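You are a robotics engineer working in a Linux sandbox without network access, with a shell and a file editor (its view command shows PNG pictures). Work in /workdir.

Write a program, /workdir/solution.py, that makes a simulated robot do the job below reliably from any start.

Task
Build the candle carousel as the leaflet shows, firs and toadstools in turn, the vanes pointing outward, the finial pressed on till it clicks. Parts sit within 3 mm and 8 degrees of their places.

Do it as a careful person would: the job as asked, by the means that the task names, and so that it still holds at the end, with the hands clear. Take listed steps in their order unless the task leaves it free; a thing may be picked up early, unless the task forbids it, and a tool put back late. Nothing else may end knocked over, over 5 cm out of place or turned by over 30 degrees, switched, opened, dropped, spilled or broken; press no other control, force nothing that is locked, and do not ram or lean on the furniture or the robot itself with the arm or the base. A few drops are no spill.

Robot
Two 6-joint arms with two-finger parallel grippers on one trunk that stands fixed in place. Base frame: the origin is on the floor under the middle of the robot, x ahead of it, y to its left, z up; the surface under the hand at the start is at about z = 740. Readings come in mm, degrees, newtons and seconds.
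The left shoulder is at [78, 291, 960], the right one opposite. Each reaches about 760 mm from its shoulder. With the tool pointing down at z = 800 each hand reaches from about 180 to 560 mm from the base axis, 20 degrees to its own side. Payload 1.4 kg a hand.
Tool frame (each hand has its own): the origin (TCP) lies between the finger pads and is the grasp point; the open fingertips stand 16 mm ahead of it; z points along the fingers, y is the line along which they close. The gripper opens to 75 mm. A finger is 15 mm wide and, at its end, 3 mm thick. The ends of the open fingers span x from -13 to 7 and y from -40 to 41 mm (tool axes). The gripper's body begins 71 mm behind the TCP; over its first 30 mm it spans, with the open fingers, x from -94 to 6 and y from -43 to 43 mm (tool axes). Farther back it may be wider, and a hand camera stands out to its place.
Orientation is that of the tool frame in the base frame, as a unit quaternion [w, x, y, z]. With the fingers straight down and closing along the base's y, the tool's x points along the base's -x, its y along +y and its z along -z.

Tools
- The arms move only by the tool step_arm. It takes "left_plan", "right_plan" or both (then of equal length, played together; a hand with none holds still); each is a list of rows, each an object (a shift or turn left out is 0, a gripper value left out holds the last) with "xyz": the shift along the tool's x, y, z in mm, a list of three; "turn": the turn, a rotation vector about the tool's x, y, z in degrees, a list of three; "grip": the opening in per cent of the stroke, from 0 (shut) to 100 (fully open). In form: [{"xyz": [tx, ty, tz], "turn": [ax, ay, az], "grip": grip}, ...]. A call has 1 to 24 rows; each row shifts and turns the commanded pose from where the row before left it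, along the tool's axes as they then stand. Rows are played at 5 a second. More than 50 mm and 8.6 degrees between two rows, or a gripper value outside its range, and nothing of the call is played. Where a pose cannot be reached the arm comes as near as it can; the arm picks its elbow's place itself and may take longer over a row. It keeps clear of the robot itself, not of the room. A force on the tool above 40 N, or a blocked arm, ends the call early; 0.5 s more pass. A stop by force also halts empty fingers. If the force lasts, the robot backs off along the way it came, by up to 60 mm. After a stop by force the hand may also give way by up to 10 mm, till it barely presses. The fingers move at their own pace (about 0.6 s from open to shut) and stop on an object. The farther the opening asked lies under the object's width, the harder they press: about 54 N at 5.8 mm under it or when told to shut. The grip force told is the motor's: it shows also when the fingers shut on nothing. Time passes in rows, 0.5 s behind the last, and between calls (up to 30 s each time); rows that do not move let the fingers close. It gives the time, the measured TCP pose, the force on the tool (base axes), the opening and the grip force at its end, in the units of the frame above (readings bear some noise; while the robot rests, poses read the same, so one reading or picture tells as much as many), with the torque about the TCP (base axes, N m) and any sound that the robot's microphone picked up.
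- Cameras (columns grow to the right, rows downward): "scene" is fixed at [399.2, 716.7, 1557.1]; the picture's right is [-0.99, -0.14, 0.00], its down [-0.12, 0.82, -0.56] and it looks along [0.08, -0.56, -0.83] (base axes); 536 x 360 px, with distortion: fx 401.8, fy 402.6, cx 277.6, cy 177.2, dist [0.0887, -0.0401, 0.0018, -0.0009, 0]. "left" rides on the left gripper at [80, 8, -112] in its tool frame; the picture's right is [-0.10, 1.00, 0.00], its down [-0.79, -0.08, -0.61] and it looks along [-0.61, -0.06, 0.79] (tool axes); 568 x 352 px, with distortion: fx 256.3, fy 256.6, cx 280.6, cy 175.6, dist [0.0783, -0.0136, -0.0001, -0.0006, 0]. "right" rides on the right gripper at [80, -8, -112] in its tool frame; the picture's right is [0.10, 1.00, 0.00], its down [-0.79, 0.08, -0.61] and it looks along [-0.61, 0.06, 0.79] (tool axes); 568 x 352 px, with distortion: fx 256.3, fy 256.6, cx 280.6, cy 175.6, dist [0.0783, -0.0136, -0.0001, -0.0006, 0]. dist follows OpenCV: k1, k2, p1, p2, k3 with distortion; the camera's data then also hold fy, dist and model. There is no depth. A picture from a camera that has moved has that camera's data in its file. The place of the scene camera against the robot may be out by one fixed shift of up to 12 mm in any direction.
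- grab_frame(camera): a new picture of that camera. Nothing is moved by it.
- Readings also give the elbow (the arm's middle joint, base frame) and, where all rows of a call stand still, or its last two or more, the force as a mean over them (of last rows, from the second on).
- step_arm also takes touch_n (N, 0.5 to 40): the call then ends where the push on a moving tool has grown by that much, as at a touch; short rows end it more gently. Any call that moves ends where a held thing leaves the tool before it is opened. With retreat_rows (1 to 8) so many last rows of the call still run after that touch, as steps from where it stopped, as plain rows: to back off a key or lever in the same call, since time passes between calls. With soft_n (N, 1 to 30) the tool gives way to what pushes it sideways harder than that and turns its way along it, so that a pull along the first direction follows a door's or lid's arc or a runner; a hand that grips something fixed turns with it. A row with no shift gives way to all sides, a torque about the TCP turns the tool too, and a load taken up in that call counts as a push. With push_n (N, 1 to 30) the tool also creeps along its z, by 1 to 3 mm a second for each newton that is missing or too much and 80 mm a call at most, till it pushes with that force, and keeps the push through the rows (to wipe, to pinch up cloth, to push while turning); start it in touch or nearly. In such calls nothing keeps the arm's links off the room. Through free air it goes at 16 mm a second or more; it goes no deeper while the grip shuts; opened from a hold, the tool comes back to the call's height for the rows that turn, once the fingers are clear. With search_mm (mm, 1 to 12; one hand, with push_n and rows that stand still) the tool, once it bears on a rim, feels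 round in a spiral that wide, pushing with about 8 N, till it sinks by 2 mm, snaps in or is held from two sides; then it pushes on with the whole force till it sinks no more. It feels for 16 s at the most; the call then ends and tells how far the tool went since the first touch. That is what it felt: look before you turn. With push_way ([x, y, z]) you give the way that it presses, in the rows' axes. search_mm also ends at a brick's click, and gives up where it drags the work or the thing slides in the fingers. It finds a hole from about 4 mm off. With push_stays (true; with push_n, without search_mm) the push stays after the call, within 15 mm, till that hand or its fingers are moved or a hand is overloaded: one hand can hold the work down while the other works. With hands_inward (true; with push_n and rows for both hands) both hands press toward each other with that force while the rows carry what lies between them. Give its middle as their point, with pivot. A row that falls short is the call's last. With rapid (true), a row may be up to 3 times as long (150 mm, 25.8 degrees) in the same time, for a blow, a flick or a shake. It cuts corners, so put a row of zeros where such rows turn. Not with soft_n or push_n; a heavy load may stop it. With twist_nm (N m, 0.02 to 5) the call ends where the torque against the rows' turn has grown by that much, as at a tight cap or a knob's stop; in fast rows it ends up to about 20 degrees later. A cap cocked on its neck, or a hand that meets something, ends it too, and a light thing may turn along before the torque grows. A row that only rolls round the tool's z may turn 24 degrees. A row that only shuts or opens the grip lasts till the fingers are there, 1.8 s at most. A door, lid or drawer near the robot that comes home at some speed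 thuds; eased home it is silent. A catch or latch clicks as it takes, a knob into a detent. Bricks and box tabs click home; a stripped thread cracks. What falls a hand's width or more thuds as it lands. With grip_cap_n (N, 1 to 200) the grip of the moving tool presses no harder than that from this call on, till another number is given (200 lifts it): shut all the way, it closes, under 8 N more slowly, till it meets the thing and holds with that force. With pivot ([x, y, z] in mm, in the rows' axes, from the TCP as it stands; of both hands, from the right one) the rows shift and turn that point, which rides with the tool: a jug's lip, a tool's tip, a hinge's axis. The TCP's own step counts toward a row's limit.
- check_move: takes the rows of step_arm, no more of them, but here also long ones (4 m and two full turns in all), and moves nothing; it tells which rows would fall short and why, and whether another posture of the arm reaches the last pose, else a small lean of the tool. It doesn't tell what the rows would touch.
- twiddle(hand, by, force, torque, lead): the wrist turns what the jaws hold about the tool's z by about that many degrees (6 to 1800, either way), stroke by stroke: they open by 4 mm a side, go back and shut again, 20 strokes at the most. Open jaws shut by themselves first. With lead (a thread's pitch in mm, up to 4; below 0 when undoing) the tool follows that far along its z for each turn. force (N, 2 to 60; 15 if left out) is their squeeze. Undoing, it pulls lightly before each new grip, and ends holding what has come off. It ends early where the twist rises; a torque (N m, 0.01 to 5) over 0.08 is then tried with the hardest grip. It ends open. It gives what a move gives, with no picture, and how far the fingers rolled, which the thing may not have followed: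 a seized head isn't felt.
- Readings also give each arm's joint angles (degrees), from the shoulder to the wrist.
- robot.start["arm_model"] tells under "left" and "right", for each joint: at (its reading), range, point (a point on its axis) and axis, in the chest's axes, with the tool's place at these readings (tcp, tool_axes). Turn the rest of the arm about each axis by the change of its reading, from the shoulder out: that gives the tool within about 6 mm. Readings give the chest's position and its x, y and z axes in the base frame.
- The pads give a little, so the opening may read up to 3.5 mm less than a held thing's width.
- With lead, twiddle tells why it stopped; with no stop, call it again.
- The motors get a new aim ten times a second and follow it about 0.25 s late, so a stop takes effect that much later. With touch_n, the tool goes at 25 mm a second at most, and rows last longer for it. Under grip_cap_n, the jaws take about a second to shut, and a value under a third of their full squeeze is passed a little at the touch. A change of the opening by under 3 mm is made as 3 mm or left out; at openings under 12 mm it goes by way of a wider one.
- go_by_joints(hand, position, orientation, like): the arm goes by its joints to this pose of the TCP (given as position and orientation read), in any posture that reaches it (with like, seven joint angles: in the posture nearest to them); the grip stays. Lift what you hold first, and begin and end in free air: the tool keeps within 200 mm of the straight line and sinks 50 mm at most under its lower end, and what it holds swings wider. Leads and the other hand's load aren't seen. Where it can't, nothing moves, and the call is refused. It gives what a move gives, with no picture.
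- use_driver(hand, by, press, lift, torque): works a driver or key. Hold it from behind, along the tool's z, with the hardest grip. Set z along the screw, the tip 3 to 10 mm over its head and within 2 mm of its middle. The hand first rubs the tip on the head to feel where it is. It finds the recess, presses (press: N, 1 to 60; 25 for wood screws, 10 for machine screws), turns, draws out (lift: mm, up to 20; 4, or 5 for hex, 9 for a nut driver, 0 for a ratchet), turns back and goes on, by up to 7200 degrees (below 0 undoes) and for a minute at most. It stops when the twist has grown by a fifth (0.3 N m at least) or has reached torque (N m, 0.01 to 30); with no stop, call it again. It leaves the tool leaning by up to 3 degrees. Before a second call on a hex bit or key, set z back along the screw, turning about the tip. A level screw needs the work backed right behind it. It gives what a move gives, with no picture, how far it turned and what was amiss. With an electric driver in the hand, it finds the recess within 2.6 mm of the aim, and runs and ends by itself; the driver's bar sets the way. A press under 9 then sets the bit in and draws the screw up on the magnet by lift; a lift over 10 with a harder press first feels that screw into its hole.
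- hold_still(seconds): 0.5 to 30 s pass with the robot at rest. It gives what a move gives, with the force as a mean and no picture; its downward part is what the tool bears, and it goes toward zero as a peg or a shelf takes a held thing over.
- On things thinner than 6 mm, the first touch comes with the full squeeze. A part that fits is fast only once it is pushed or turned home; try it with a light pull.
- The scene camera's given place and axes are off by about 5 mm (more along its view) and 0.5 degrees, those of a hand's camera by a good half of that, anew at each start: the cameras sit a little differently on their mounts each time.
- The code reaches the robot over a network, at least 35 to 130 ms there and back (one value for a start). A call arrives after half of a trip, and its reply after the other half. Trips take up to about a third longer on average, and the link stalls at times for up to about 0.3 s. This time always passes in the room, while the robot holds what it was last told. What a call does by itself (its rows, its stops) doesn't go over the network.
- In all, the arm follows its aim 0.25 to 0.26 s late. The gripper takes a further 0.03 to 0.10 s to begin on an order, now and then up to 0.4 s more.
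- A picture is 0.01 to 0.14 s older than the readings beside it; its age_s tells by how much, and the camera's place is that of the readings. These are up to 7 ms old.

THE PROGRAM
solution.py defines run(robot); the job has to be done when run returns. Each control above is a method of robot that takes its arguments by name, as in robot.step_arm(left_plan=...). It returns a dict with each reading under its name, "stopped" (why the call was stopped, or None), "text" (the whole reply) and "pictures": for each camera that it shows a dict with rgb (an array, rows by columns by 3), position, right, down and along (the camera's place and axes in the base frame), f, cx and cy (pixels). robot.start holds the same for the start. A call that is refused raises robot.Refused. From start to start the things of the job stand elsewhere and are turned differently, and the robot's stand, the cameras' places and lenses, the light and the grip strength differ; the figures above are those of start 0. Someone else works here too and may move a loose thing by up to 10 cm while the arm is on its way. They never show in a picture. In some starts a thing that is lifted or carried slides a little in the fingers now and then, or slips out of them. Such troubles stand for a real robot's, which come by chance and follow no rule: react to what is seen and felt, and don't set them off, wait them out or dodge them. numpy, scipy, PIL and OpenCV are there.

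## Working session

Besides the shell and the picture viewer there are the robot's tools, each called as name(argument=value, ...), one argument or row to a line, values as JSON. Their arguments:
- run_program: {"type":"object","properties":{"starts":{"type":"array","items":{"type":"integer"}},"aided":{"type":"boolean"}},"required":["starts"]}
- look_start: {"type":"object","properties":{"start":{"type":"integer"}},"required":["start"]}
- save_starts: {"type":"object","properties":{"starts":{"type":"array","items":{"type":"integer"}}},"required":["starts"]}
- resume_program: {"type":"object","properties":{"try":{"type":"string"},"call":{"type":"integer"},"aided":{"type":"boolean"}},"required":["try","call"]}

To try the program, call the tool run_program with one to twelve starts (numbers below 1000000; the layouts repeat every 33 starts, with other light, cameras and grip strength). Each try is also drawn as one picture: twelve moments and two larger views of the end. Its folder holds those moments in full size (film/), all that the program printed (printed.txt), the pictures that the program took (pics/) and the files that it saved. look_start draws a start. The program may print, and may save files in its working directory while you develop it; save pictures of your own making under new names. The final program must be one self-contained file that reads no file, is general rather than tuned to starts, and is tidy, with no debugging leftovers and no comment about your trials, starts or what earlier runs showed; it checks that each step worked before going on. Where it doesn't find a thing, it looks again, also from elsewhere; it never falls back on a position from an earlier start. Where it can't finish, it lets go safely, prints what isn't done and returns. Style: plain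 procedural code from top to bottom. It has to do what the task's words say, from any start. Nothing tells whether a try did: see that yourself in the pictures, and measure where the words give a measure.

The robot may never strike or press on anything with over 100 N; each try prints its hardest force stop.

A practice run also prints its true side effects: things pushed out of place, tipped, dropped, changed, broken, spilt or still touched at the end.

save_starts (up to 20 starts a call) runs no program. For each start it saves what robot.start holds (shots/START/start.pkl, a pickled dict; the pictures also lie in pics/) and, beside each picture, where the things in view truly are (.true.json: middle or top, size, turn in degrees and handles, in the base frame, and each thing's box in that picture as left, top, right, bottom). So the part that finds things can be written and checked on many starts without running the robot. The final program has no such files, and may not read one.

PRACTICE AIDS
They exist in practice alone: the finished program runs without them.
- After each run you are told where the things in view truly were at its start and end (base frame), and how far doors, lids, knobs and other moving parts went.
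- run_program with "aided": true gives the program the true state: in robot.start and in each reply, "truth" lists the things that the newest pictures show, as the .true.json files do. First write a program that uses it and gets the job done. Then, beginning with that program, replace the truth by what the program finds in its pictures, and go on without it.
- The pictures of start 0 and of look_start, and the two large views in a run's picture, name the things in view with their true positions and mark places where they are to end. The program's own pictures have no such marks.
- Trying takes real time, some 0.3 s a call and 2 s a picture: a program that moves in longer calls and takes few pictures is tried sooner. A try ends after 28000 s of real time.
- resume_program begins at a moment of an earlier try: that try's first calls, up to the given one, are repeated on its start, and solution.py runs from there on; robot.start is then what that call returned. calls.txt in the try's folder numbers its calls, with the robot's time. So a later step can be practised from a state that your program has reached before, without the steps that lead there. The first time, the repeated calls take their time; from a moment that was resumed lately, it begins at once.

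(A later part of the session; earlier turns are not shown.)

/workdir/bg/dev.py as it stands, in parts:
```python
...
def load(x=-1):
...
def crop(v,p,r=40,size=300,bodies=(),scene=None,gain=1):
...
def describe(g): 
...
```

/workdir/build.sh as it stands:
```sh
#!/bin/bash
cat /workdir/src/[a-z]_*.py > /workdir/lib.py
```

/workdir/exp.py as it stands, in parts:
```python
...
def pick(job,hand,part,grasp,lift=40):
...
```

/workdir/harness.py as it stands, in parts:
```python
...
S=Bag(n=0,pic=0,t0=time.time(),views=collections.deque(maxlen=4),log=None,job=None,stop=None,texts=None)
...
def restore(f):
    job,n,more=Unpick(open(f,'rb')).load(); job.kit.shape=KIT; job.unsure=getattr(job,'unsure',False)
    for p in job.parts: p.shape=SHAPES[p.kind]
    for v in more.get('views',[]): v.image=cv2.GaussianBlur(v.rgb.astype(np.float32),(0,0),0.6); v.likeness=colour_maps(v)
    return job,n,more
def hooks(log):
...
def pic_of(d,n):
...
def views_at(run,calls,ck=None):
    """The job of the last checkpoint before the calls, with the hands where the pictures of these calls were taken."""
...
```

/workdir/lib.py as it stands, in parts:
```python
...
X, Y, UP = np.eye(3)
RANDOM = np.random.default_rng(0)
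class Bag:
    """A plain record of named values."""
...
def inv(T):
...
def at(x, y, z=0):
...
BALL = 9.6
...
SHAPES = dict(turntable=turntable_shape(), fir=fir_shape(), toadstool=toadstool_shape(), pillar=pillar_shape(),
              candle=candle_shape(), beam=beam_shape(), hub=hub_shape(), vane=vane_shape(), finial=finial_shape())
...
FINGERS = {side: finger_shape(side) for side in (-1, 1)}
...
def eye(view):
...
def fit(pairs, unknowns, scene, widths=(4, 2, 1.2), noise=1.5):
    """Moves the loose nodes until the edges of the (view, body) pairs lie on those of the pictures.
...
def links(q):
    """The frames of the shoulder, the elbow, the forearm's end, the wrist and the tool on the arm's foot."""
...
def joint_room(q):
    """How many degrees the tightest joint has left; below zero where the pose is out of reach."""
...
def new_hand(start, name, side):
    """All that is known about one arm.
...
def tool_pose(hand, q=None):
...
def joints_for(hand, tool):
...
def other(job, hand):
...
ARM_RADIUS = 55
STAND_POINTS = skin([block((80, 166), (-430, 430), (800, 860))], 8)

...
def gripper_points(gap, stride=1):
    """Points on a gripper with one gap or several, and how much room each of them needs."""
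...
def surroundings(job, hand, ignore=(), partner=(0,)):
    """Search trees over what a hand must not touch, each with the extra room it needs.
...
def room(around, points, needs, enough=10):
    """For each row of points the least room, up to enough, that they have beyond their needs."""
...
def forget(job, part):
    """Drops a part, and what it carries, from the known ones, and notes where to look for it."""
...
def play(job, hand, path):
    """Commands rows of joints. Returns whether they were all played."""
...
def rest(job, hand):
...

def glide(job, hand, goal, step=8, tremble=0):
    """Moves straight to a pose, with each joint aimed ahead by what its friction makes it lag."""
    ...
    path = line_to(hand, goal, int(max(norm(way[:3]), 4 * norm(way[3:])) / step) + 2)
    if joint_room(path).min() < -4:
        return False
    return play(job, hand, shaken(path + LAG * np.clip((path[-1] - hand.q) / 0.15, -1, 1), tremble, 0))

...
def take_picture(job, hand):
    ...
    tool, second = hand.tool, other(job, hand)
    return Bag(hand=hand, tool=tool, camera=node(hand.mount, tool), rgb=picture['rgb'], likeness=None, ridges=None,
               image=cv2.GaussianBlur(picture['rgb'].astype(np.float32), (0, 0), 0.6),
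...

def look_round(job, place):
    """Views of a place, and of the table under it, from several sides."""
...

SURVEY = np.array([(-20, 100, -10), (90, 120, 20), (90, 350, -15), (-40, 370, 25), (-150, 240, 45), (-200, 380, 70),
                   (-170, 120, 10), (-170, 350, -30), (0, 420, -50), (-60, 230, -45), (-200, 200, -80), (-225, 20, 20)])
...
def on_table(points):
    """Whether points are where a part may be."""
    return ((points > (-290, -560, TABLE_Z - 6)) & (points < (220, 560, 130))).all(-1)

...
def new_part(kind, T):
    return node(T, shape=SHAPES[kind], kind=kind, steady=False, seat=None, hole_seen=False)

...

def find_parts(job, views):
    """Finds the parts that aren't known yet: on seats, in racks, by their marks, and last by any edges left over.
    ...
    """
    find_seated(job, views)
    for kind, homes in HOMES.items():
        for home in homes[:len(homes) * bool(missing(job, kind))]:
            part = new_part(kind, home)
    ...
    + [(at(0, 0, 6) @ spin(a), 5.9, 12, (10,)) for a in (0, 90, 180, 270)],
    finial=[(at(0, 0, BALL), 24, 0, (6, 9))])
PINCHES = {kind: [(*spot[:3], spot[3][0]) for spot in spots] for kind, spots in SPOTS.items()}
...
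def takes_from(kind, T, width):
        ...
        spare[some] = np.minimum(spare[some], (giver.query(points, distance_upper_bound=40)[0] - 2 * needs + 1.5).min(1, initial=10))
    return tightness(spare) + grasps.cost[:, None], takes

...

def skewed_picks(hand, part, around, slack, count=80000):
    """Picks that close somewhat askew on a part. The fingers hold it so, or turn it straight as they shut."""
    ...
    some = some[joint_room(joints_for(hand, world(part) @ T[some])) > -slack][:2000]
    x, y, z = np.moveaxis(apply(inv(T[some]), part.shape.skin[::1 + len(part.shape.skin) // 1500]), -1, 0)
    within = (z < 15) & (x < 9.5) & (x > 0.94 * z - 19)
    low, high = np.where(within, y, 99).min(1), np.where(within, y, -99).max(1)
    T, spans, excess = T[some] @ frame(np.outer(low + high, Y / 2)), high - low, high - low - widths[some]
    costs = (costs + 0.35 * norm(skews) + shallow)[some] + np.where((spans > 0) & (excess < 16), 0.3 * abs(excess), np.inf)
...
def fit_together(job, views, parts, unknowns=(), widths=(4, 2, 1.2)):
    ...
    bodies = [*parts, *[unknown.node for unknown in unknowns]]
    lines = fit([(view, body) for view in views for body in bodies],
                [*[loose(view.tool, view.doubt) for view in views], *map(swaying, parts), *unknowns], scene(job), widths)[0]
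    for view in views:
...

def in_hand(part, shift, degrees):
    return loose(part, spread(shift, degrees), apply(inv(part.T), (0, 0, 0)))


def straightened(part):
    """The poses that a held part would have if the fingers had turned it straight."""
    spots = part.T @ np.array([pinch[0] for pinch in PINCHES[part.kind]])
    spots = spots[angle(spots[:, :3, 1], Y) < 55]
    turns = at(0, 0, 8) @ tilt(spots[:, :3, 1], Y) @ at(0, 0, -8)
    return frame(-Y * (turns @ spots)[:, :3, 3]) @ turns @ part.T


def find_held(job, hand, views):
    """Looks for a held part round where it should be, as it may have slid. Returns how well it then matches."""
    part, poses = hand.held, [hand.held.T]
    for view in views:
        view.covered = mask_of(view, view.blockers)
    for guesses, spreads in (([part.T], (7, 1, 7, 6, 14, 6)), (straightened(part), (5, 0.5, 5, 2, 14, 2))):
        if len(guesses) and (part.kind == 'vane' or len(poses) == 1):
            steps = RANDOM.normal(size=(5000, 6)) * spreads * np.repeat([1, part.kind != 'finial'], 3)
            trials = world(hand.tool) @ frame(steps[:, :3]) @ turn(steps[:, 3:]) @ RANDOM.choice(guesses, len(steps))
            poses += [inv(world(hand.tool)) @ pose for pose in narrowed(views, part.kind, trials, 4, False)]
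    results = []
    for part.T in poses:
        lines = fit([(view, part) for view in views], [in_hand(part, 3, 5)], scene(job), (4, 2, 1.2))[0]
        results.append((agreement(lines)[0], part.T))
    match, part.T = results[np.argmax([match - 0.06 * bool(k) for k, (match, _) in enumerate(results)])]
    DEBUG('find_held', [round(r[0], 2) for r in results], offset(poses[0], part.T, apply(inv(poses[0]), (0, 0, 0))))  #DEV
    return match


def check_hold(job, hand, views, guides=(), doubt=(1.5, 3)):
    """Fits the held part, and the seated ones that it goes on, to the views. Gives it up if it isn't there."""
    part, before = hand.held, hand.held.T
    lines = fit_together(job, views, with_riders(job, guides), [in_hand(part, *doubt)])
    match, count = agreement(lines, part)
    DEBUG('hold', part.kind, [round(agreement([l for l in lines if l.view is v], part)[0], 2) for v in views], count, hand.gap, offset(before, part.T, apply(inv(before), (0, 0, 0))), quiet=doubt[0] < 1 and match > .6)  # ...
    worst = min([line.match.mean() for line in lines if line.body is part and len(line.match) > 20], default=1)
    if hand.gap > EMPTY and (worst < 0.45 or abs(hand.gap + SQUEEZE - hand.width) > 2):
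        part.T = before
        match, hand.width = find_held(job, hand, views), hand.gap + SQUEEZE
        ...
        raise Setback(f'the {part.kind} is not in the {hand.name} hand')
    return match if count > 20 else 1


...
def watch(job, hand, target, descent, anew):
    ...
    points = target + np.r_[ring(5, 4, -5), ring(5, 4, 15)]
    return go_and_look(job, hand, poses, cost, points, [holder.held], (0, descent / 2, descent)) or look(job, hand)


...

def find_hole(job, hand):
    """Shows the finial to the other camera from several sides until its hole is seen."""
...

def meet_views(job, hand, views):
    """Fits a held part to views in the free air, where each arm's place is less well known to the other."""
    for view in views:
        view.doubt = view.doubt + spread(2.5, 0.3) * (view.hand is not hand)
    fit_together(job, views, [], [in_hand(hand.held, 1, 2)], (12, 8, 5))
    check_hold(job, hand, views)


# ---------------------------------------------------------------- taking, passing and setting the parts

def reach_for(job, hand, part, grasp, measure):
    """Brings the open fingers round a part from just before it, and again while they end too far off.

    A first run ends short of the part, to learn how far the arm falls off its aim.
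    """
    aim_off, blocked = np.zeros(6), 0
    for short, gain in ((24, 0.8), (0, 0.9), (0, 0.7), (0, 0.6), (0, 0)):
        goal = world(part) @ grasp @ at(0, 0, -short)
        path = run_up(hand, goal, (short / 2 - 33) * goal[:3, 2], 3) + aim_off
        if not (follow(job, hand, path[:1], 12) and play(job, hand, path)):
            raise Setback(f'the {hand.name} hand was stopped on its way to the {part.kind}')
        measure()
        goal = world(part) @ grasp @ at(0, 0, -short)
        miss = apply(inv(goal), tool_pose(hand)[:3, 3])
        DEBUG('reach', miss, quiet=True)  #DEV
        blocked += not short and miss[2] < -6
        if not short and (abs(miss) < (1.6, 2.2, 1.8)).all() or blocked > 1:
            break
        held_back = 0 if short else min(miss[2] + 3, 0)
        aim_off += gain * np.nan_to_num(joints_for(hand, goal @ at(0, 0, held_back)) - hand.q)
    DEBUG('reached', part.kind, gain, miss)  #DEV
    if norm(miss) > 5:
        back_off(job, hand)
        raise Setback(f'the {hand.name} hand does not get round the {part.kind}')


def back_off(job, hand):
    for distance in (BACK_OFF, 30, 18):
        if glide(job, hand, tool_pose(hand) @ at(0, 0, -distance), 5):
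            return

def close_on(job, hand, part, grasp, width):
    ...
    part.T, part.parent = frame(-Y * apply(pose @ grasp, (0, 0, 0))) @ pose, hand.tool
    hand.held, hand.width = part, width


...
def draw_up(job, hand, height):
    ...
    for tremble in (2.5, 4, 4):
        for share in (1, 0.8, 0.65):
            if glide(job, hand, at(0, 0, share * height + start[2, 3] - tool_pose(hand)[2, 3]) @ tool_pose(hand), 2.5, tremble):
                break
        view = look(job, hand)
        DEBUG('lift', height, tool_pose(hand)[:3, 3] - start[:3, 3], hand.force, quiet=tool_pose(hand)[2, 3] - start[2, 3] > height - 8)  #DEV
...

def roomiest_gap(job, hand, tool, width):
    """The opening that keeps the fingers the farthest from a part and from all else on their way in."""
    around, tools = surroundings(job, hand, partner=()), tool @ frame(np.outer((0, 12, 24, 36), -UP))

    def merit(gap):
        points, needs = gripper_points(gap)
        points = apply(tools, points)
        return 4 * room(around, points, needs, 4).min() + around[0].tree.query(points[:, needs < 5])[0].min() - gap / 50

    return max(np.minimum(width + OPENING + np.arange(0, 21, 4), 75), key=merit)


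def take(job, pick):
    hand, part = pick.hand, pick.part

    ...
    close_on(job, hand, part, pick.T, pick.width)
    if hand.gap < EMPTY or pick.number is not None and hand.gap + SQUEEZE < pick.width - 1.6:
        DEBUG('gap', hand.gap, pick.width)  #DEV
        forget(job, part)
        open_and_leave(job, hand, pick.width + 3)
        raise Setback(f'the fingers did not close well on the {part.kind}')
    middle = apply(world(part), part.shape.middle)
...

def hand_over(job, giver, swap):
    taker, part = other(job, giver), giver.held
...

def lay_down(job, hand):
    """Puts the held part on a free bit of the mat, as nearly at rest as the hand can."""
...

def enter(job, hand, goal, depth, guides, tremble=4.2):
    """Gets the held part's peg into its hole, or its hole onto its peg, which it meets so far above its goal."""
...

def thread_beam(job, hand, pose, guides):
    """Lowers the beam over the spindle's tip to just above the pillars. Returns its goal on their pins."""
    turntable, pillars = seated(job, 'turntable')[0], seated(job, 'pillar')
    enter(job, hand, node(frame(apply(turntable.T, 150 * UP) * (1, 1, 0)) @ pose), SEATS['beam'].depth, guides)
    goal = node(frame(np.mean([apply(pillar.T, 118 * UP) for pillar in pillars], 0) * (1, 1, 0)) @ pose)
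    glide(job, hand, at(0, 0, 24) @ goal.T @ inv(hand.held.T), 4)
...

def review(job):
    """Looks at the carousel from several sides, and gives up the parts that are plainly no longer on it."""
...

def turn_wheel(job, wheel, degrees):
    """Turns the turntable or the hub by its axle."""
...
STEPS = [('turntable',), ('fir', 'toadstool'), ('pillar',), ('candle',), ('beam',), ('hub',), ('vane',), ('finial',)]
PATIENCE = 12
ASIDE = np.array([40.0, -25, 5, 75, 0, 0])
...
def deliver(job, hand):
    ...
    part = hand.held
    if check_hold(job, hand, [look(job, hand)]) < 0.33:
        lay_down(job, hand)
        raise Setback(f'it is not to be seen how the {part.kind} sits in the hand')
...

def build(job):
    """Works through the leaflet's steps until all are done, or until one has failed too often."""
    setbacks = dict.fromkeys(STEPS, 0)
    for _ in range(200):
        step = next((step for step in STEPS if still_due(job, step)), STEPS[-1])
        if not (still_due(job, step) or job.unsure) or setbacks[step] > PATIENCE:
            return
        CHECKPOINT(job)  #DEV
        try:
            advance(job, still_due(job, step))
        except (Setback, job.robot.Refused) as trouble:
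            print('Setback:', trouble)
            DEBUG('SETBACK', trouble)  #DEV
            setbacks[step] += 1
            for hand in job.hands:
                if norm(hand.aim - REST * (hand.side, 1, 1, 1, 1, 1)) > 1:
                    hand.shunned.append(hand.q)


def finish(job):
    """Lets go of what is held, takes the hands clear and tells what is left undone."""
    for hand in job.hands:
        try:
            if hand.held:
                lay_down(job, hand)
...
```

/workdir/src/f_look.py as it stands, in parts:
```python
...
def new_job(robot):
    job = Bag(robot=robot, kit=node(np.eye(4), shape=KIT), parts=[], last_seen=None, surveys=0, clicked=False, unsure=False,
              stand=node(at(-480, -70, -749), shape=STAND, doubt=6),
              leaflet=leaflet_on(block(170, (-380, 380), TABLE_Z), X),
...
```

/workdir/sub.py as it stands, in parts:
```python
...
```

```bash
cd /workdir && cp -r src old/src_027 && cat > e.py <<'E'
from sub import *
# stand
sub('e_move',"STAND_POINTS = skin([block((80, 166), (-430, 430), (800, 860))], 8)",
"""STAND_POINTS = skin([block((80, 166), (-430, 430), (800, 860)),
                     *[block((80, 200), (180 * side, 420 * side), (840, 895)) for side in (-1, 1)],
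                     *[block((20, 125), (235 * side, 365 * side), (895, 960)) for side in (-1, 1)]], 8)""")
sub('e_move',"def glide(job, hand, goal, step=8, tremble=0):","def glide(job, hand, goal, step=8, tremble=0, slack=4):")
sub('e_move',"""    if joint_room(path).min() < -4:
        return False
    return play(job, hand, shaken(path + LAG""","""    if joint_room(path).min() < -slack:
        return False
    return play(job, hand, shaken(path + LAG""")
sub('h_plan',"finial=[(at(0, 0, BALL), 24, 0, (6, 9))])","finial=[(at(0, 0, BALL), 24, 0, (10, 8))])")
# spans
sub('h_plan',"""    x, y, z = np.moveaxis(apply(inv(T[some]), part.shape.skin[::1 + len(part.shape.skin) // 1500]), -1, 0)
    within = (z < 15) & (x < 9.5) & (x > 0.94 * z - 19)
    low, high = np.where(within, y, 99).min(1), np.where(within, y, -99).max(1)
""","""    low, high = between_pads(part.shape, inv(T[some]))
""")
sub('h_plan',"def skewed_picks(",'''def between_pads(body, poses):
    """Where a shape begins and ends along the line of closing, for poses of it in the tool's frame."""
    x, y, z = np.moveaxis(apply(poses, body.skin[::1 + len(body.skin) // 1500]), -1, 0)
    within = (z < 15) & (x < 9.5) & (x > 0.94 * z - 19)
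    return np.where(within, y, 99).min(-1), np.where(within, y, -99).max(-1)


def skewed_picks(''')
sub('h_plan',"    return tightness(spare) + grasps.cost[:, None], takes","    return tightness(spare) + 1.5 * np.maximum(0, 8 - spare) + grasps.cost[:, None], takes")
# fingers in the fits
sub('f_look',"likeness=None, ridges=None,","likeness=None, ridges=None, marks=[],")
sub('i_track',"""    lines = fit([(view, body) for view in views for body in bodies],
                [*[loose""","""    lines = fit([(view, body) for view in views for body in (*bodies, *view.marks)],
                [*[loose""")
cut('i_track','def in_hand(','def check_hold(','''def in_hand(part, shift, degrees):
    """Lets a fit move a held part, mostly as it can slide and turn between the pads."""
    doubt = spread(shift * np.array([1, 0.5, 1]), degrees * np.array([0.6, 1, 0.6]), world(part.parent))
    return loose(part, doubt, apply(inv(part.T), (0, 0, 0)))


def straightened(part, width):
    """The poses that a held part would have if the fingers had turned it straight, to about a width."""
    spots = part.T @ np.array([pinch[0] for pinch in PINCHES[part.kind]])
    fitting = np.array([abs(pinch[1] - width) < 2.5 for pinch in PINCHES[part.kind]])
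    spots = spots[angle(spots[:, :3, 1], Y) < (np.where(fitting, 115, 0) if fitting.any() else 55)]
    turns = at(0, 0, 8) @ tilt(spots[:, :3, 1], Y) @ at(0, 0, -8)
    return frame(-Y * (turns @ spots)[:, :3, 3]) @ turns @ part.T


def misfit(hand):
    """By how many mm the held part, as it is thought to sit, fails to fill the gap between the fingers."""
    low, high = between_pads(hand.held.shape, hand.held.T)
    return abs(low + (hand.gap + SQUEEZE) / 2) + abs(high - (hand.gap + SQUEEZE) / 2)


def find_held(job, hand, views):
    """Looks for a held part round where it should be, as it may have slid. Returns how well it then matches."""
    part, poses = hand.held, [hand.held.T]
    for view in views:
        view.covered = mask_of(view, view.blockers)
    searches = [([part.T], (7, 1, 7, 6, 14, 6))]
    if part.kind == 'vane':
        searches += [(straightened(part, hand.gap + SQUEEZE), (size, 0.5, size, 2, 3 * size, 2)) for size in (4, 9)]
    for guesses, spreads in searches:
        if len(guesses):
            steps = RANDOM.normal(size=(5000, 6)) * spreads * np.repeat([1, part.kind != 'finial'], 3)
            trials = world(hand.tool) @ frame(steps[:, :3]) @ turn(steps[:, 3:]) @ RANDOM.choice(guesses, len(steps))
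            poses += [inv(world(hand.tool)) @ pose for pose in narrowed(views, part.kind, trials, 4, False)]
    results = []
    for part.T in poses:
        match, count = agreement(fit([(view, part) for view in views], [in_hand(part, 3, 5)], scene(job))[0])
        merit = (match * count + 12) / (count + 40) - 0.2 * ramp(misfit(hand), 4, 12) - 0.05 * bool(results)
        results.append(Bag(merit=merit, match=match, T=part.T))
    best = max(results, key=lambda result: result.merit)
    part.T = best.T
    DEBUG('find_held', [round(r.merit, 2) for r in results], round(best.match, 2), round(misfit(hand)), offset(poses[0], part.T, apply(inv(poses[0]), (0, 0, 0))))  #DEV
    return best.match


''')
sub('i_track',"count, hand.gap, offset(before","count, hand.gap, round(misfit(hand)), offset(before")
cut('i_track','def find_hole(','','''def meet_views(job, hand, views):
    """Fits a held part to views in the free air, where each arm's place is found from the other one's fingers."""
    for view in views:
        view.doubt = view.doubt + spread(3, 0.4) * (view.hand is not hand)
        view.marks = view.blockers[3:5]
        for finger in view.marks:
            finger.doubt = 1.2
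    fit_together(job, views, [], [in_hand(hand.held, 0.5, 1)], (12, 8, 5, 3))
    return check_hold(job, hand, views)


def show(job, hand, sides, point):
    """Holds a part out with one of some sides of the hand toward the other camera. Returns both views, if any."""
    viewer, q = other(job, hand), joints_for(hand, hand.meetings)
    toward = unit((-0.2, viewer.side, 0.6))
    costs = np.min([angle(hand.meetings[:, :3, :3] @ side, toward) for side in sides], 0) + 2 * strain(hand, q)
    rest(job, viewer)
    visit(job, hand, q[np.argsort(costs)[:200]])
    centre, way = apply(world(hand.held), point), max(sides @ world(hand.tool)[:3, :3].T, key=toward.dot)
    poses = view_poses(viewer, centre, 170, 240)
    cost = angle(poses.ways, -way) + 0.2 * poses.distance + 20 * poses.across
    view = go_and_look(job, viewer, poses, cost, centre + ring(4, 4) + 30 * way, [hand.held])
    return [] if view is None else [look(job, hand), view]


def study_hold(job, hand):
    """Finds how a part sits in a hand by showing it to the other camera. Returns how well it then matches."""
    part = hand.held
    views = show(job, hand, unit([(0, 1, 0.25), (0, -1, 0.25)]), part.shape.middle) or [look(job, hand)]
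    meet_views(job, hand, views)
    find_held(job, hand, views)
    part.studied, match = True, check_hold(job, hand, views)
    PICTURE('study', views, apply(world(part), part.shape.middle), [part, *views[-1].marks], 70)  #DEV
    return match


def find_hole(job, hand):
    """Shows the finial to the other camera from several sides until its hole is seen."""
    finial = hand.held
    sides = unit([-finial.T[:3, 2], (0, 0, 1), (1, 0, 0.3), (-1, 0, 0.3), (0, 1, 0.8), (0, -1, 0.8)])
    for k, side in enumerate(sides):
        views = [look(job, hand)]
        see_hole(views[0], finial)
        if not finial.hole_seen and not (k and angle(side, sides[0]) < 30):
            views = show(job, hand, side[None], BALL * UP)
            if views:
                meet_views(job, hand, views)
                see_hole(views[1], finial)
                PICTURE('hole', views, apply(world(finial), BALL * UP), [finial], 20)  #DEV
        if finial.hole_seen:
            fit_together(job, views, [], [loose(finial, spread(0.5, 5), BALL * UP)], (2, 1.2))
            return
''')
sub('g_find',"seat=None, hole_seen=False)","seat=None, hole_seen=False, studied=False)")
sub('j_steps',"    hand.held, hand.width = part, width\n","    hand.held, hand.width, part.studied = part, width, False\n")
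sub('j_steps',"""        for share in (1, 0.8, 0.65):
            if glide(job, hand, at(0, 0, share * height + start[2, 3] - tool_pose(hand)[2, 3]) @ tool_pose(hand), 2.5, tremble):
                break
""","""        for share, slack in ((1, 4), (0.8, 4), (0.65, 4), (1, 30)):
            rise = share * height + start[2, 3] - tool_pose(hand)[2, 3]
            if glide(job, hand, at(0, 0, rise) @ tool_pose(hand), 2.5, tremble, slack):
                break
""")
cut('j_steps','def roomiest_gap(','def take(','''def roomiest_gap(job, hand, tool, width):
    """The opening that keeps the fingers the farthest from a part and from all else, as they go in and shut."""
    around, tools = surroundings(job, hand, partner=()), tool @ frame(np.outer((0, 12, 24, 36), -UP))
    gaps, spare, apart = np.minimum(width + OPENING + np.arange(0, 21, 4), 75), [], []
    for gap in gaps:
        points, needs = gripper_points(gap)
        points = apply(tools, points)
        spare.append(room(around, points, needs, 4).min())
        apart.append(around[0].tree.query(points[:, needs < 5])[0].min())
    swept = np.minimum.accumulate(spare)
    return gaps[np.argmax(2 * (swept + spare) + np.where(swept < spare[0] - 0.5, -9, apart) - gaps / 50)]


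''')
sub('j_steps',"""    if hand.gap < EMPTY or pick.number is not None and hand.gap + SQUEEZE < pick.width - 1.6:
""","""    excess = hand.gap + SQUEEZE - pick.width
    if hand.gap < EMPTY or excess > 3.5 or excess < -1.6 and pick.number is not None:
""")
sub('j_steps',"""        open_and_leave(job, hand, pick.width + 3)
        raise Setback(f'the fingers did not close well""","""        open_and_leave(job, hand, max(pick.width, hand.gap) + 3)
        raise Setback(f'the fingers did not close well""")
cut('j_steps','def hand_over(','def lay_down(','''def fingers_apart(giver, tool, width):
    """How far a hand's fingers are from those of another that is shut to a width at a tool pose."""
    ours, theirs = (np.concatenate([apply(pose, FINGERS[side].skin + side * gap / 2 * Y) for side in (-1, 1)])
                    for pose, gap in ((world(giver.tool), giver.gap), (tool, width)))
    return cKDTree(ours).query(theirs)[0].min()


def hand_over(job, giver, swap):
    taker, part = other(job, giver), giver.held

    def measure():
        meet_views(job, giver, both_views(job))
        if fingers_apart(giver, world(part) @ swap.T, swap.width) < 2.5:
            back_off(job, taker)
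            raise Setback(f'the {part.kind} has slid in the {giver.name} hand')

    part.studied = False
    rest(job, taker)
    set_grip(job, taker, swap.width + OPENING)
    travel(job, giver, joints_for(giver, swap.tool))
    travel(job, taker, joints_for(taker, world(part) @ swap.T @ at(0, 0, -BACK_OFF)))
    measure()
    reach_for(job, taker, part, swap.T, measure)
    PICTURE('swap', both_views(job), apply(world(part), part.shape.middle), [part], 70)  #DEV
    set_grip(job, taker, 0)
    DEBUG('swap', round(fingers_apart(giver, world(taker.tool), swap.width), 1), swap.width, taker.gap)  #DEV
    if abs(taker.gap + SQUEEZE - swap.width) > 4 or taker.gap < EMPTY:
        open_and_leave(job, taker, max(swap.width, taker.gap) + 4)
        raise Setback(f'the {taker.name} hand did not get the {part.kind}')
    close_on(job, taker, part, swap.T, swap.width)
    giver.held = None
    open_and_leave(job, giver, giver.width + 3)
    meet_views(job, taker, both_views(job))
    rest(job, giver)
    taker.fix = np.eye(4)


''')
cut('j_steps','def enter(','def thread_beam(','''def enter(job, hand, goal, depth, guides, tremble=4.2, enough=1.8):
    """Gets the held part's peg into its hole, or its hole onto its peg, which it meets so far above its goal."""
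    part = hand.held
    for anew in (False, True, False, True):
        line_up(job, hand, goal, depth + 2, guides, tremble)
        for push, rows, wiggle in ((height_over(goal, part) - depth + 5, 2, 0), (1, 4, 2.5), (3, 3, 1.5)):
            sink(job, hand, push, rows, wiggle)
            check_hold(job, hand, both_views(job), guides, (0.7, 1))
            DEBUG('entry', offset(world(goal), world(part))[:3] - depth * UP, hand.force)  #DEV
            inside, aside = depth - height_over(goal, part), norm(offset(world(goal), world(part))[:2])
            if inside > enough + 1.5 * ramp(aside, 1.2, 2.2):
                return
            if wiggle and inside < 1.5:
                break
        glide(job, hand, at(0, 0, 10) @ tool_pose(hand))
        if anew:
            observe(job, hand, goal, depth, guides, anew)
        else:
            follow_wheels(job, both_views(job), guides)
    raise Setback(f'the {part.kind} does not go into its place')


''')
sub('j_steps',"""    enter(job, hand, node(frame(apply(turntable.T, 150 * UP) * (1, 1, 0)) @ pose), SEATS['beam'].depth, guides)
""","""    tip = node(frame(apply(turntable.T, 150 * UP) * (1, 1, 0)) @ pose)
    enter(job, hand, tip, SEATS['beam'].depth, guides, enough=3.5)
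""")
cut('j_steps','def review(','def turn_wheel(','''def presence(job, part, views):
    """How well a seated part matches the better ones of some views, and how many samples say so."""
    pose = part.T
    lines = fit([(view, part) for view in views], [swaying(part)], scene(job))[0]
    part.T = pose
    return agreement(sorted(lines, key=lambda line: line.match.mean())[len(lines) // 3:])


def review(job):
    """Looks at the carousel from all sides, and gives up the parts that are plainly no longer on it."""
    job.unsure, hands = False, [hand for hand in job.hands if not hand.held]
    views = [view for hand in hands for view in look_round(job, 150 * UP, hand)]
    if len(views) < 2:
        return
    follow_wheels(job, views[::len(hands)], seated(job, *WHEELS))
    for part in seated(job, *SEATS):
        match, count = presence(job, part, views) if part in job.parts else (1, np.inf)
        REVIEW.append(f'{part.kind[:3]} {match:.2f}/{count}')  #DEV
        if match < SEEN or count < 25:
            match, count = presence(job, part, views + [view for hand in hands for view in look_at_part(job, hand, part)])
            REVIEW.append(f'>> {match:.2f}/{count}')  #DEV
        if match < 0.3 and count > 20:
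            forget(job, part)
    DEBUG('review', len(views), *[REVIEW.pop(0) for _ in REVIEW[:]])  #DEV
    PICTURE('review', views[::len(hands)], 100 * UP, seated(job, *SEATS), 120)  #DEV
    find_seated(job, views)


''')
cut('f_look','def look_round(','SURVEY =','''def look_round(job, place, hand=None):
    """Views of a place, and of the table under it, from several sides."""
    hand = hand or min(job.hands, key=lambda hand: norm(hand.origin[:3, 3] - place) + 999 * bool(hand.held))
    rest(job, other(job, hand))
    target = np.r_[place[:2], min(0.6 * place[2], 100)]
    views = [look_at(job, hand, target, swing + RANDOM.uniform(-15, 15), 290) for swing in (-70, -25, 25, 70)]
    return [view for view in views if view is not None and view.found]


def look_at_part(job, hand, part):
    """A list with a view in which nothing hides a part, if there is one."""
    rest(job, other(job, hand))
    middle = apply(world(part), part.shape.middle)
    poses = view_poses(hand, middle, 200, 340)
    cost = 0.2 * poses.distance + 30 * poses.across + 0.5 * abs(angle(poses.ways, -UP) - 55) + 25 * poses.base_hidden
    view = go_and_look(job, hand, poses, cost, middle + np.r_[ring(6, 4, -8), ring(6, 4, 8)], [part])
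    return [view] if view is not None and view.found else []


''')
# threaded beam
sub('g_find',"def find_parts(",'''def find_threaded_beam(job, views):
    """Finds a beam that hangs on the spindle."""
    views = views_of(job, views, 45 * X + 105 * UP, 3) + views_of(job, views, -45 * X + 105 * UP, 3)
    if len(views) > 1 and missing(job, 'beam') and seated(job, 'turntable'):
        for view in views:
            view.covered = mask_of(view, view.blockers)
        heights, spins, tilts = RANDOM.uniform((60, 0, -12), (140, 180, 12), (4000, 3)).T
        for pose in narrowed(views, 'beam', frame(np.outer(heights, UP)) @ spin(spins) @ spin(tilts, Y), 4, False):
            part = new_part('beam', pose)
            part.match = refine(job, part, views, spread(2, 5), (4, 2.5, 1.5))
            if part.match > SURE and norm(part.T[:2, 3]) < 8:
                accept(job, part)


def find_parts(''')
sub('g_find',"""    find_seated(job, views)
    for kind, homes""","""    find_seated(job, views)
    find_threaded_beam(job, views)
    for kind, homes""")
sub('k_run',"""    if check_hold(job, hand, [look(job, hand)]) < 0.33:
        lay_down""","""    match = check_hold(job, hand, [look(job, hand)])
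    if match < (0.33 if part.studied else 0.5) or not part.studied and hand.gap < 4:
        match = study_hold(job, hand)
    if match < 0.36:
        lay_down""")
cut('k_run','def build(','def finish(','''def build(job):
    """Works through the leaflet's steps until all are done, or until there is no more progress."""
    most, setbacks = 0, 0
    for _ in range(300):
        step = next((step for step in STEPS if still_due(job, step)), STEPS[-1])
        if len(seated(job, *SEATS)) > most:
            most, setbacks = len(seated(job, *SEATS)), 0
        if not (still_due(job, step) or job.unsure) or setbacks > PATIENCE:
            return
        CHECKPOINT(job)  #DEV
        reviewing = job.unsure
        try:
            advance(job, still_due(job, step))
        except (Setback, job.robot.Refused) as trouble:
            print('Setback:', trouble)
            DEBUG('SETBACK', trouble)  #DEV
            setbacks += 1
            for hand in job.hands:
                if norm(hand.aim - REST * (hand.side, 1, 1, 1, 1, 1)) > 1:
                    hand.shunned.append(hand.q)
                    job.unsure |= most > 0 and not reviewing and norm(tool_pose(hand)[:3, 3] - 90 * UP) < 150


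''')
sub('k_run',"PATIENCE = 12","PATIENCE = 18")
E
python3 e.py && ./build.sh && sed -i "s/    for p in job.parts: p.shape=SHAPES\[p.kind\]/    for p in job.parts: p.shape=SHAPES[p.kind]; p.studied=getattr(p,'studied',False)/; s/v.likeness=colour_maps(v)/v.likeness=colour_maps(v); v.marks=getattr(v,'marks',[])/" harness.py && export OMP_NUM_THREADS=1 && cat > t.py <<'E'
from harness import *
hooks(sys.stdout)
# wrong hypothesis case
job,V=views_at('/workdir/runs/027_start102',[1076],'ck1075.pkl'); h=job.hands[0]
old,_,_=restore('runs/027_start102/ck1052.pkl')
ims=[]
for k in range(3):
    T0=h.held.T.copy()
    t=time.time(); print(misfit(h)); check_hold(job,h,V); print(time.time()-t); ims.append(crop(V[0],h.tool.T[:3,3],70,250,[h.held],[h.held])); h.held.T=T0
# threaded beam
d='/workdir/runs/027_start130'
G=[int(l.split()[0]) for l in open(d+'/calls.txt') if 'grab_frame' in l]
calls=[g for g in G if 817<g<=878]
job,V=views_at(d,calls,'ck0817.pkl'); V=[v for v in V if v.found]
for v in V: v.blockers=v.blockers[:3]
t=time.time(); find_threaded_beam(job,V); print(time.time()-t,[(p.match,offset(np.eye(4),p.T)) for p in job.parts if p.kind=='beam'])
b=[p for p in job.parts if p.kind=='beam']
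ims+=[crop(v,100*UP,70,250,b,scene(job)) for v in views_of(job,V,45*X+105*UP,2)]
show(ims,5)
for h in job.hands: h.fix=np.eye(4)
pk=plan_pick(job,b,next_seats(job,'beam')); print(pk and (pk.hand.name,pk.effort,pk.onward,describe(pk)))
E
python3 t.py | grep -v "look "
```

```text
24.051978748378374
 0 hold vane [(0.39)] 104 1.1 24 [-0.3 -0.1 0.3 -0.3 -0.1 0.3]
 0 find_held [(0.16), (0.07), (0.06), (0.09), (0.06), (0.59), (0.2), (0.58), (0.49), (0.58)] 0.75 2 [-8.3 13.1 4.8 80.4 -30.4 -56.4]
0.35686588287353516
24.051978748378374
 0 hold vane [(0.39)] 104 1.1 24 [-0.3 -0.1 0.3 -0.3 -0.1 0.3]
 0 find_held [(0.16), (0.1), (0.07), (0.08), (-0.01), (0.07), (-0.01), (0.03), (0.06), (0.16)] 0.39 22 [-0.5 -0.2 0.8 -0.4 -0. 0.4]
0.3365607261657715
24.051978748378374
 0 hold vane [(0.39)] 104 1.1 24 [-0.3 -0.1 0.3 -0.3 -0.1 0.3]
 0 find_held [(0.16), (0.08), (0.09), (0.03), (0.41), (0.52), (0.42), (0.05), (0.14), (0.05)] 0.65 0 [-6.3 14.1 5.4 75.9 -28.6 -59.6]
0.3417637348175049
0.20450663566589355 [(np.float64(0.8790136188844656), array([  3.1 ,  -0.43, 122.31,  -2.71,  -2.17,  82.53]))]
('left', np.float64(3.294023839900828), np.float64(10.842817134446573), 'at[-18.25   0.    12.54] w18 tilt40')
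```

View /workdir/v/a.png

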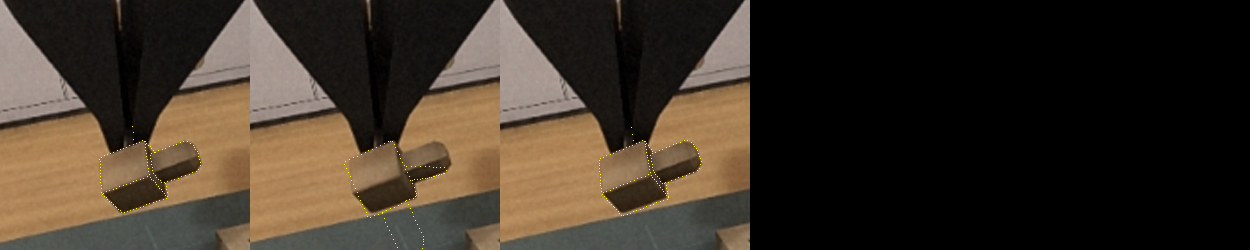

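```bash
cd /workdir && cat > e.py <<'E'
from sub import *
sub('g_find',"(points < (220, 560, 130))","(points < (220, 560, 135))")
sub('i_track',"""    if hand.gap > EMPTY and (worst < 0.45 or abs(hand.gap + SQUEEZE - hand.width) > 2):""",
"""    if hand.gap > EMPTY and (worst < 0.45 or abs(hand.gap + SQUEEZE - hand.width) > 2 or misfit(hand) > 10):""")
sub('i_track',"    return match if count > 20 else 1\n","    return (match if count > 20 else 0.7) - 0.2 * (part.kind == 'vane' and misfit(hand) > 10)\n")
sub('i_track',"""    return go_and_look(job, hand, poses, cost, points, [holder.held], (0, descent / 2, descent)) or look(job, hand)
""","""    view = go_and_look(job, hand, poses, cost, points, [holder.held], (0, descent / 2, descent))
    if view is None and job.setbacks < 3 and not anew:
        raise Setback(f'the {hand.name} camera cannot see the place of the {holder.held.kind}')
    return view or look(job, hand)
""")
sub('f_look',"surveys=0, clicked=False, unsure=False,\n","surveys=0, setbacks=0,\n              clicked=False, unsure=False, ")
sub('f_look',"unsure=False,               stand=","unsure=False, stand=")
sub('k_run',"    most, setbacks = 0, 0\n","    most = 0\n")
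sub('k_run',"            most, setbacks = len","            most, job.setbacks = len")
sub('k_run',"or setbacks > PATIENCE","or job.setbacks > PATIENCE")
sub('k_run',"            setbacks += 1","            job.setbacks += 1")
E
python3 e.py && ./build.sh && sed -i "s/job.unsure=getattr(job,'unsure',False)/job.unsure=getattr(job,'unsure',False); job.setbacks=getattr(job,'setbacks',0)/" harness.py && tail -8 src/f_look.py && export OMP_NUM_THREADS=1 && cat > t.py <<'E'
from harness import *
hooks(sys.stdout)
# misfit of all planned grasps
for kind,G in GRASPS.items():
    m=np.array([misfit(Bag(held=Bag(shape=SHAPES[kind],T=inv(T)),gap=w-SQUEEZE)) for T,w in zip(G.T,G.width)])
    print(kind,len(m),np.percentile(m,[50,90,100]).round(1))
job,_,_=restore('runs/027_start102/ck1284.pkl'); S.job=job
for k in range(3):
    pk=plan_pick(job,lying(job,'vane'),next_seats(job,'vane')); print(pk.hand.name,round(pk.effort),describe(pk),roomiest_gap(job,pk.hand,world(pk.part)@pk.T,pk.width)-pk.width)
job,_,_=restore('runs/027_start101/ck0914.pkl'); S.job=job
pk=plan_pick(job,lying(job,'finial'),next_seats(job,'finial')); print(pk.hand.name,round(pk.effort),pk.onward,describe(pk),joints_for(pk.hand,world(pk.part)@pk.T),apply(inv(job.stand.T),(world(pk.part)@pk.T)[:3,3]))
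E
python3 t.py; printf "import sys; sys.path.insert(0,'/workdir')\nimport harness\ndef run(robot): harness.main(robot)\n" > solution.py
```

```text
def new_job(robot):
    job = Bag(robot=robot, kit=node(np.eye(4), shape=KIT), parts=[], last_seen=None, surveys=0, setbacks=0,
              clicked=False, unsure=False, stand=node(at(-480, -70, -749), shape=STAND, doubt=6),
              leaflet=leaflet_on(block(170, (-380, 380), TABLE_Z), X),
              hands=[new_hand(robot.start, 'left', 1), new_hand(robot.start, 'right', -1)])
    record(job, robot.start)
    return job
turntable 35 [0.1 0.2 0.2]
fir 131 [ 0.  11.3 12.8]
toadstool 111 [ 0.   0.1 10.8]
pillar 98 [0.  0.3 1.9]
candle 174 [0.  0.1 0.1]
beam 232 [0. 0. 0.]
hub 63 [ 0.  10.  58.5]
vane 480 [ 0.1  5.6 74.8]
finial 72 [0.6 0.6 0.6]
left 39 at[ 2.53 -0.05 -1.37] w12.85972209892839 tilt162 34.0
left 38 at[ 2.02 -1.43 -3.38] w7.805583535241508 tilt165 30.0
left 40 at[ 2.81 -0.65 -5.13] w7.890127710737362 tilt166 34.0
left 26 76.15877153962913 at[ 3.42  4.4  18.68] w22.80125128039034 tilt32 [-64.39  67.51 -33.54  45.03 -32.6  -54.18] [ 195.58 -195.35  769.81]
```

```bash
cd /workdir && export OMP_NUM_THREADS=1 && cat > t.py <<'E'
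from harness import *
d='/workdir/runs/027_start101'
ims=[]
G=[int(l.split()[0]) for l in open(d+'/calls.txt') if 'grab_frame' in l]
for n in (921,976):
    name,p=pic_of(d,n); ims.append(p['rgb'][...,::-1])
f=cv2.imread(sorted(glob.glob(d+'/film/*.png'))[-1]); f=cv2.resize(f,(568,352))
f2=cv2.resize(cv2.imread('start0/pics/000_scene.png'),(568,352))
im=np.vstack([np.hstack(ims),np.hstack([f,f2])]); cv2.imwrite('v/a.png',np.uint8(255*(im/255.)**0.6))
E
python3 t.py
```

```text
(no output)
```

View /workdir/v/a.png

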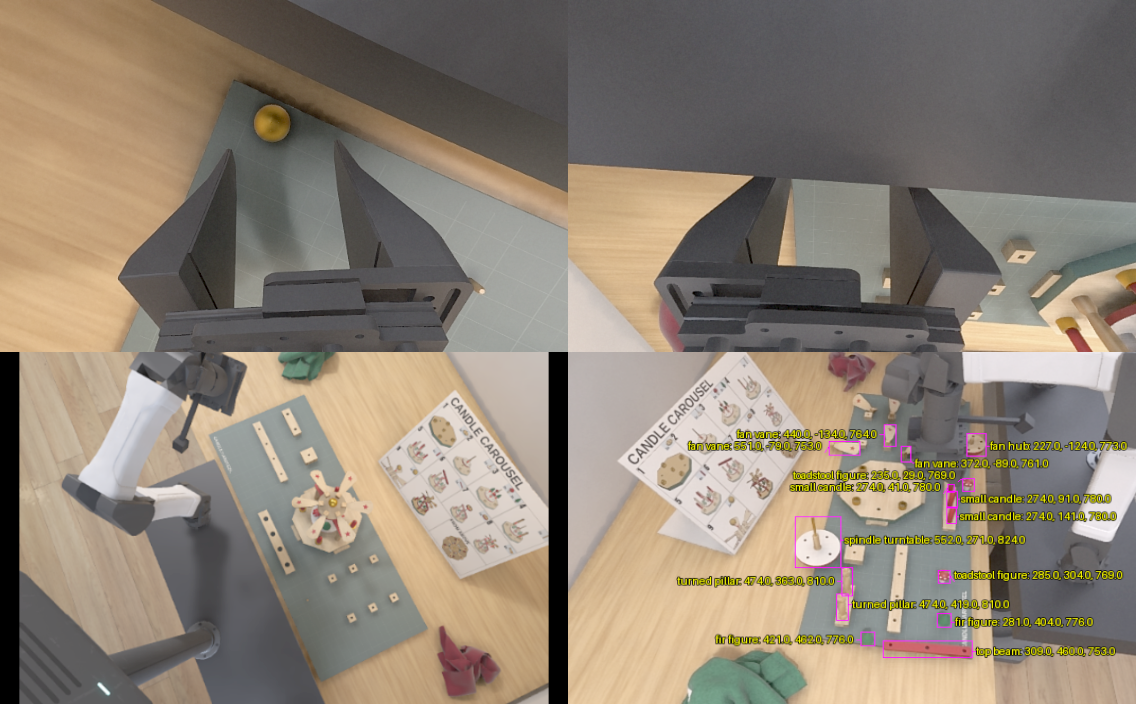

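```bash
cd /workdir && export OMP_NUM_THREADS=1 && cat > t.py <<'E'
from harness import *
from scipy.optimize import minimize
np.set_printoptions(precision=0,suppress=True,linewidth=200)
out=pickle.load(open('runs/028_start0/probe.pkl','rb'))
st=pickle.load(open('shots/0/start.pkl','rb'))
H={s:new_hand(st,n,s) for n,s in (('left',1),('right',-1))}
pts,needs=gripper_points(75.)
B=[];own=[]
for side,rows,t in out:
    m=re.search(r'\(row (\d+): the arm would meet the (robot|other)[^;]*; short by ([\d.]+)',t)
    h=H[side]
    if m:
        k=int(m.group(1))-1
        T=at(float(m.group(3)),0)@h.foot@links(rows[k])[-1]
        B.append(apply(T,pts)); own.append((T[1,3]*side>0,T[:3,3]*(1,side,1),T))
def dbox(P,lo,hi):
    q=np.maximum(lo-P,P-hi); return norm(np.maximum(q,0))+np.minimum(q.max(-1),0)
B=np.array(B); B[...,1]=abs(B[...,1])
d0=dbox(B,np.array([-90,-430,800]),np.array([166,430,860])).min(1)
print(np.percentile(d0,[0,5,25,50,75,90]))
for k in np.nonzero(d0>8)[0]: print(round(d0[k]),own[k][0],own[k][1])
def models(p,kind):
    if kind=='sphere': return norm(B-(p[0],300,p[1]))-p[2]
    if kind=='cyl': return np.hypot(np.maximum(np.hypot(B[...,0]-p[0],B[...,1]-300)-p[2],-50),0*B[...,0])*0+np.maximum(np.hypot(B[...,0]-p[0],B[...,1]-300)-p[2],np.maximum(p[3]-B[...,2],B[...,2]-p[1]))
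    return dbox(B,np.array([-60,300-p[2],p[3]]),np.array([p[0],300+p[2],p[1]]))
base=np.median(d0)
for kind,p in (('sphere',[60,860,130]),('sphere',[90,890,90]),('cyl',[60,900,135,840]),('box',[190,890,100,840])):
    f=lambda p:abs(np.minimum(models(p,kind).min(1),d0-base)).sum()
    r=min((minimize(f,np.array(p)+RANDOM.normal(size=len(p))*8,method='Nelder-Mead') for _ in range(3)),key=lambda r:r.fun); print(kind,r.x,round(r.fun),round(abs(d0-base).sum()))
E
python3 t.py
```

```text
[-16.  -5.  -2.  -0.   2.  11.]
11 True [231. 282. 816.]
8 True [228. 321. 831.]
15 False [342.  -3. 767.]
55 True [228. 323. 895.]
21 True [183. 340. 895.]
18 True [184. 220. 899.]
20 True [208. 276. 840.]
13 True [192. 331. 887.]
28 True [231. 282. 836.]
11 True [185. 239. 794.]
32 True [241. 219. 845.]
19 False [ 117. -140.  898.]
18 True [215. 208. 876.]
9 True [229.  44. 822.]
21 True [204. 205. 842.]
22 True [121. 160. 900.]
8 True [244. 291. 857.]
23 True [208. 298. 825.]
19 True [175. 301. 896.]
14 True [191. 311. 888.]
15 True [329. 132. 787.]
10 False [232. -61. 804.]
11 True [175. 202. 884.]
9 False [338. -34. 792.]
23 True [162. 227. 896.]
10 False [ 222. -112.  797.]
23 True [114. 179. 898.]
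8 False [ 337. -147.  768.]
37 True [234. 365. 842.]
11 True [151. 206. 884.]
24 True [164. 294. 897.]
sphere [ 62. 571. 142.] 1071 1071
sphere [ 97. 862.  58.] 902 1071
cyl [136. 895. 387. 895.] 294 1071
box [401. 968. 544. 968.] 322 1071
```

```bash
cd /workdir && export OMP_NUM_THREADS=1 && cat > t.py <<'E'
from harness import *
np.set_printoptions(precision=0,suppress=True,linewidth=200)
out=pickle.load(open('runs/028_start0/probe.pkl','rb'))
st=pickle.load(open('shots/0/start.pkl','rb'))
H={s:new_hand(st,n,s) for n,s in (('left',1),('right',-1))}
pts,needs=gripper_points(75.)
def dbox(P,lo=np.array([-90,-430,800]),hi=np.array([166,430,860])):
    q=np.maximum(lo-P,P-hi); return norm(np.maximum(q,0))+np.minimum(q.max(-1),0)
A=[];Fr=[]
for side,rows,t in out:
    m=re.search(r'\(row (\d+): the arm would meet the (robot|other)[^;]*; short by ([\d.]+)',t)
    h=H[side]
    T=at(float(m.group(3)),0)@h.foot@links(rows[int(m.group(1))-1])[-1] if m else h.foot@links(rows[-1])[-1]
    P=apply(T,pts); d=dbox(P).min(); r=np.hypot(P[:,0]-60,abs(P[:,1])-300); k=r.argmin()
    if m and d>8: A.append((round(d),round(r[k]),round(P[k,2]),pts[dbox(P).argmin()].round().astype(int).tolist() if r[k]>60 else ''))
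    elif not m or d<5: Fr.append((round(r[k]),round(P[k,2])))
print(A); print(sorted(Fr)[:10])
for f in sorted(glob.glob('runs/027_start101/sb*.pkl'))[:9]:
    job,_,_=restore(f); h=job.hands[0]; p=gripper_points(h.gap)[0]
    print(f[-8:],dbox(apply(h.foot@links(h.aim)[-1],p)).min().round(),dbox(apply(inv(job.stand.T)@tool_pose(h,h.aim),p)).min().round())
E
python3 t.py
```

```text
[(11, 71, 895, [6, -66, -55]), (8, 103, 894, [-37, -46, -37]), (15, 302, 808, [104, -9, -130]), (55, 41, 956, ''), (21, 43, 1019, ''), (18, 63, 940, [8, 37, 14]), (20, 70, 982, [8, 40, 11]), (13, 65, 949, [8, 37, 14]), (28, 51, 934, ''), (11, 67, 934, [8, -42, -2]), (32, 52, 922, ''), (19, 90, 943, [8, -40, 14]), (18, 57, 973, ''), (9, 232, 946, [-37, -46, -39]), (21, 68, 967, [8, 46, -22]), (22, 39, 990, ''), (8, 81, 885, [91, -8, -106]), (23, 58, 964, ''), (19, 46, 986, ''), (14, 66, 956, [-5, 37, 14]), (15, 240, 828, [90, 11, -138]), (10, 212, 886, [-30, -62, -55]), (11, 40, 980, ''), (9, 287, 834, [104, -9, -130]), (23, 67, 965, [8, 37, 14]), (10, 190, 897, [-55, -40, -39]), (23, 47, 1041, ''), (8, 194, 803, [90, -24, -138]), (37, 53, 926, ''), (11, 68, 957, [8, -40, 14]), (24, 35, 1036, '')]
[(48, 921), (56, 908), (57, 897), (59, 932), (65, 911), (66, 988), (67, 937), (69, 950), (70, 935), (71, 931)]
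0918.pkl 1.0 24.0
0924.pkl 1.0 20.0
0930.pkl -1.0 20.0
0933.pkl -3.0 17.0
0941.pkl 2.0 23.0
0950.pkl 0.0 21.0
0953.pkl 1.0 21.0
0956.pkl 1.0 23.0
0959.pkl -1.0 21.0
```

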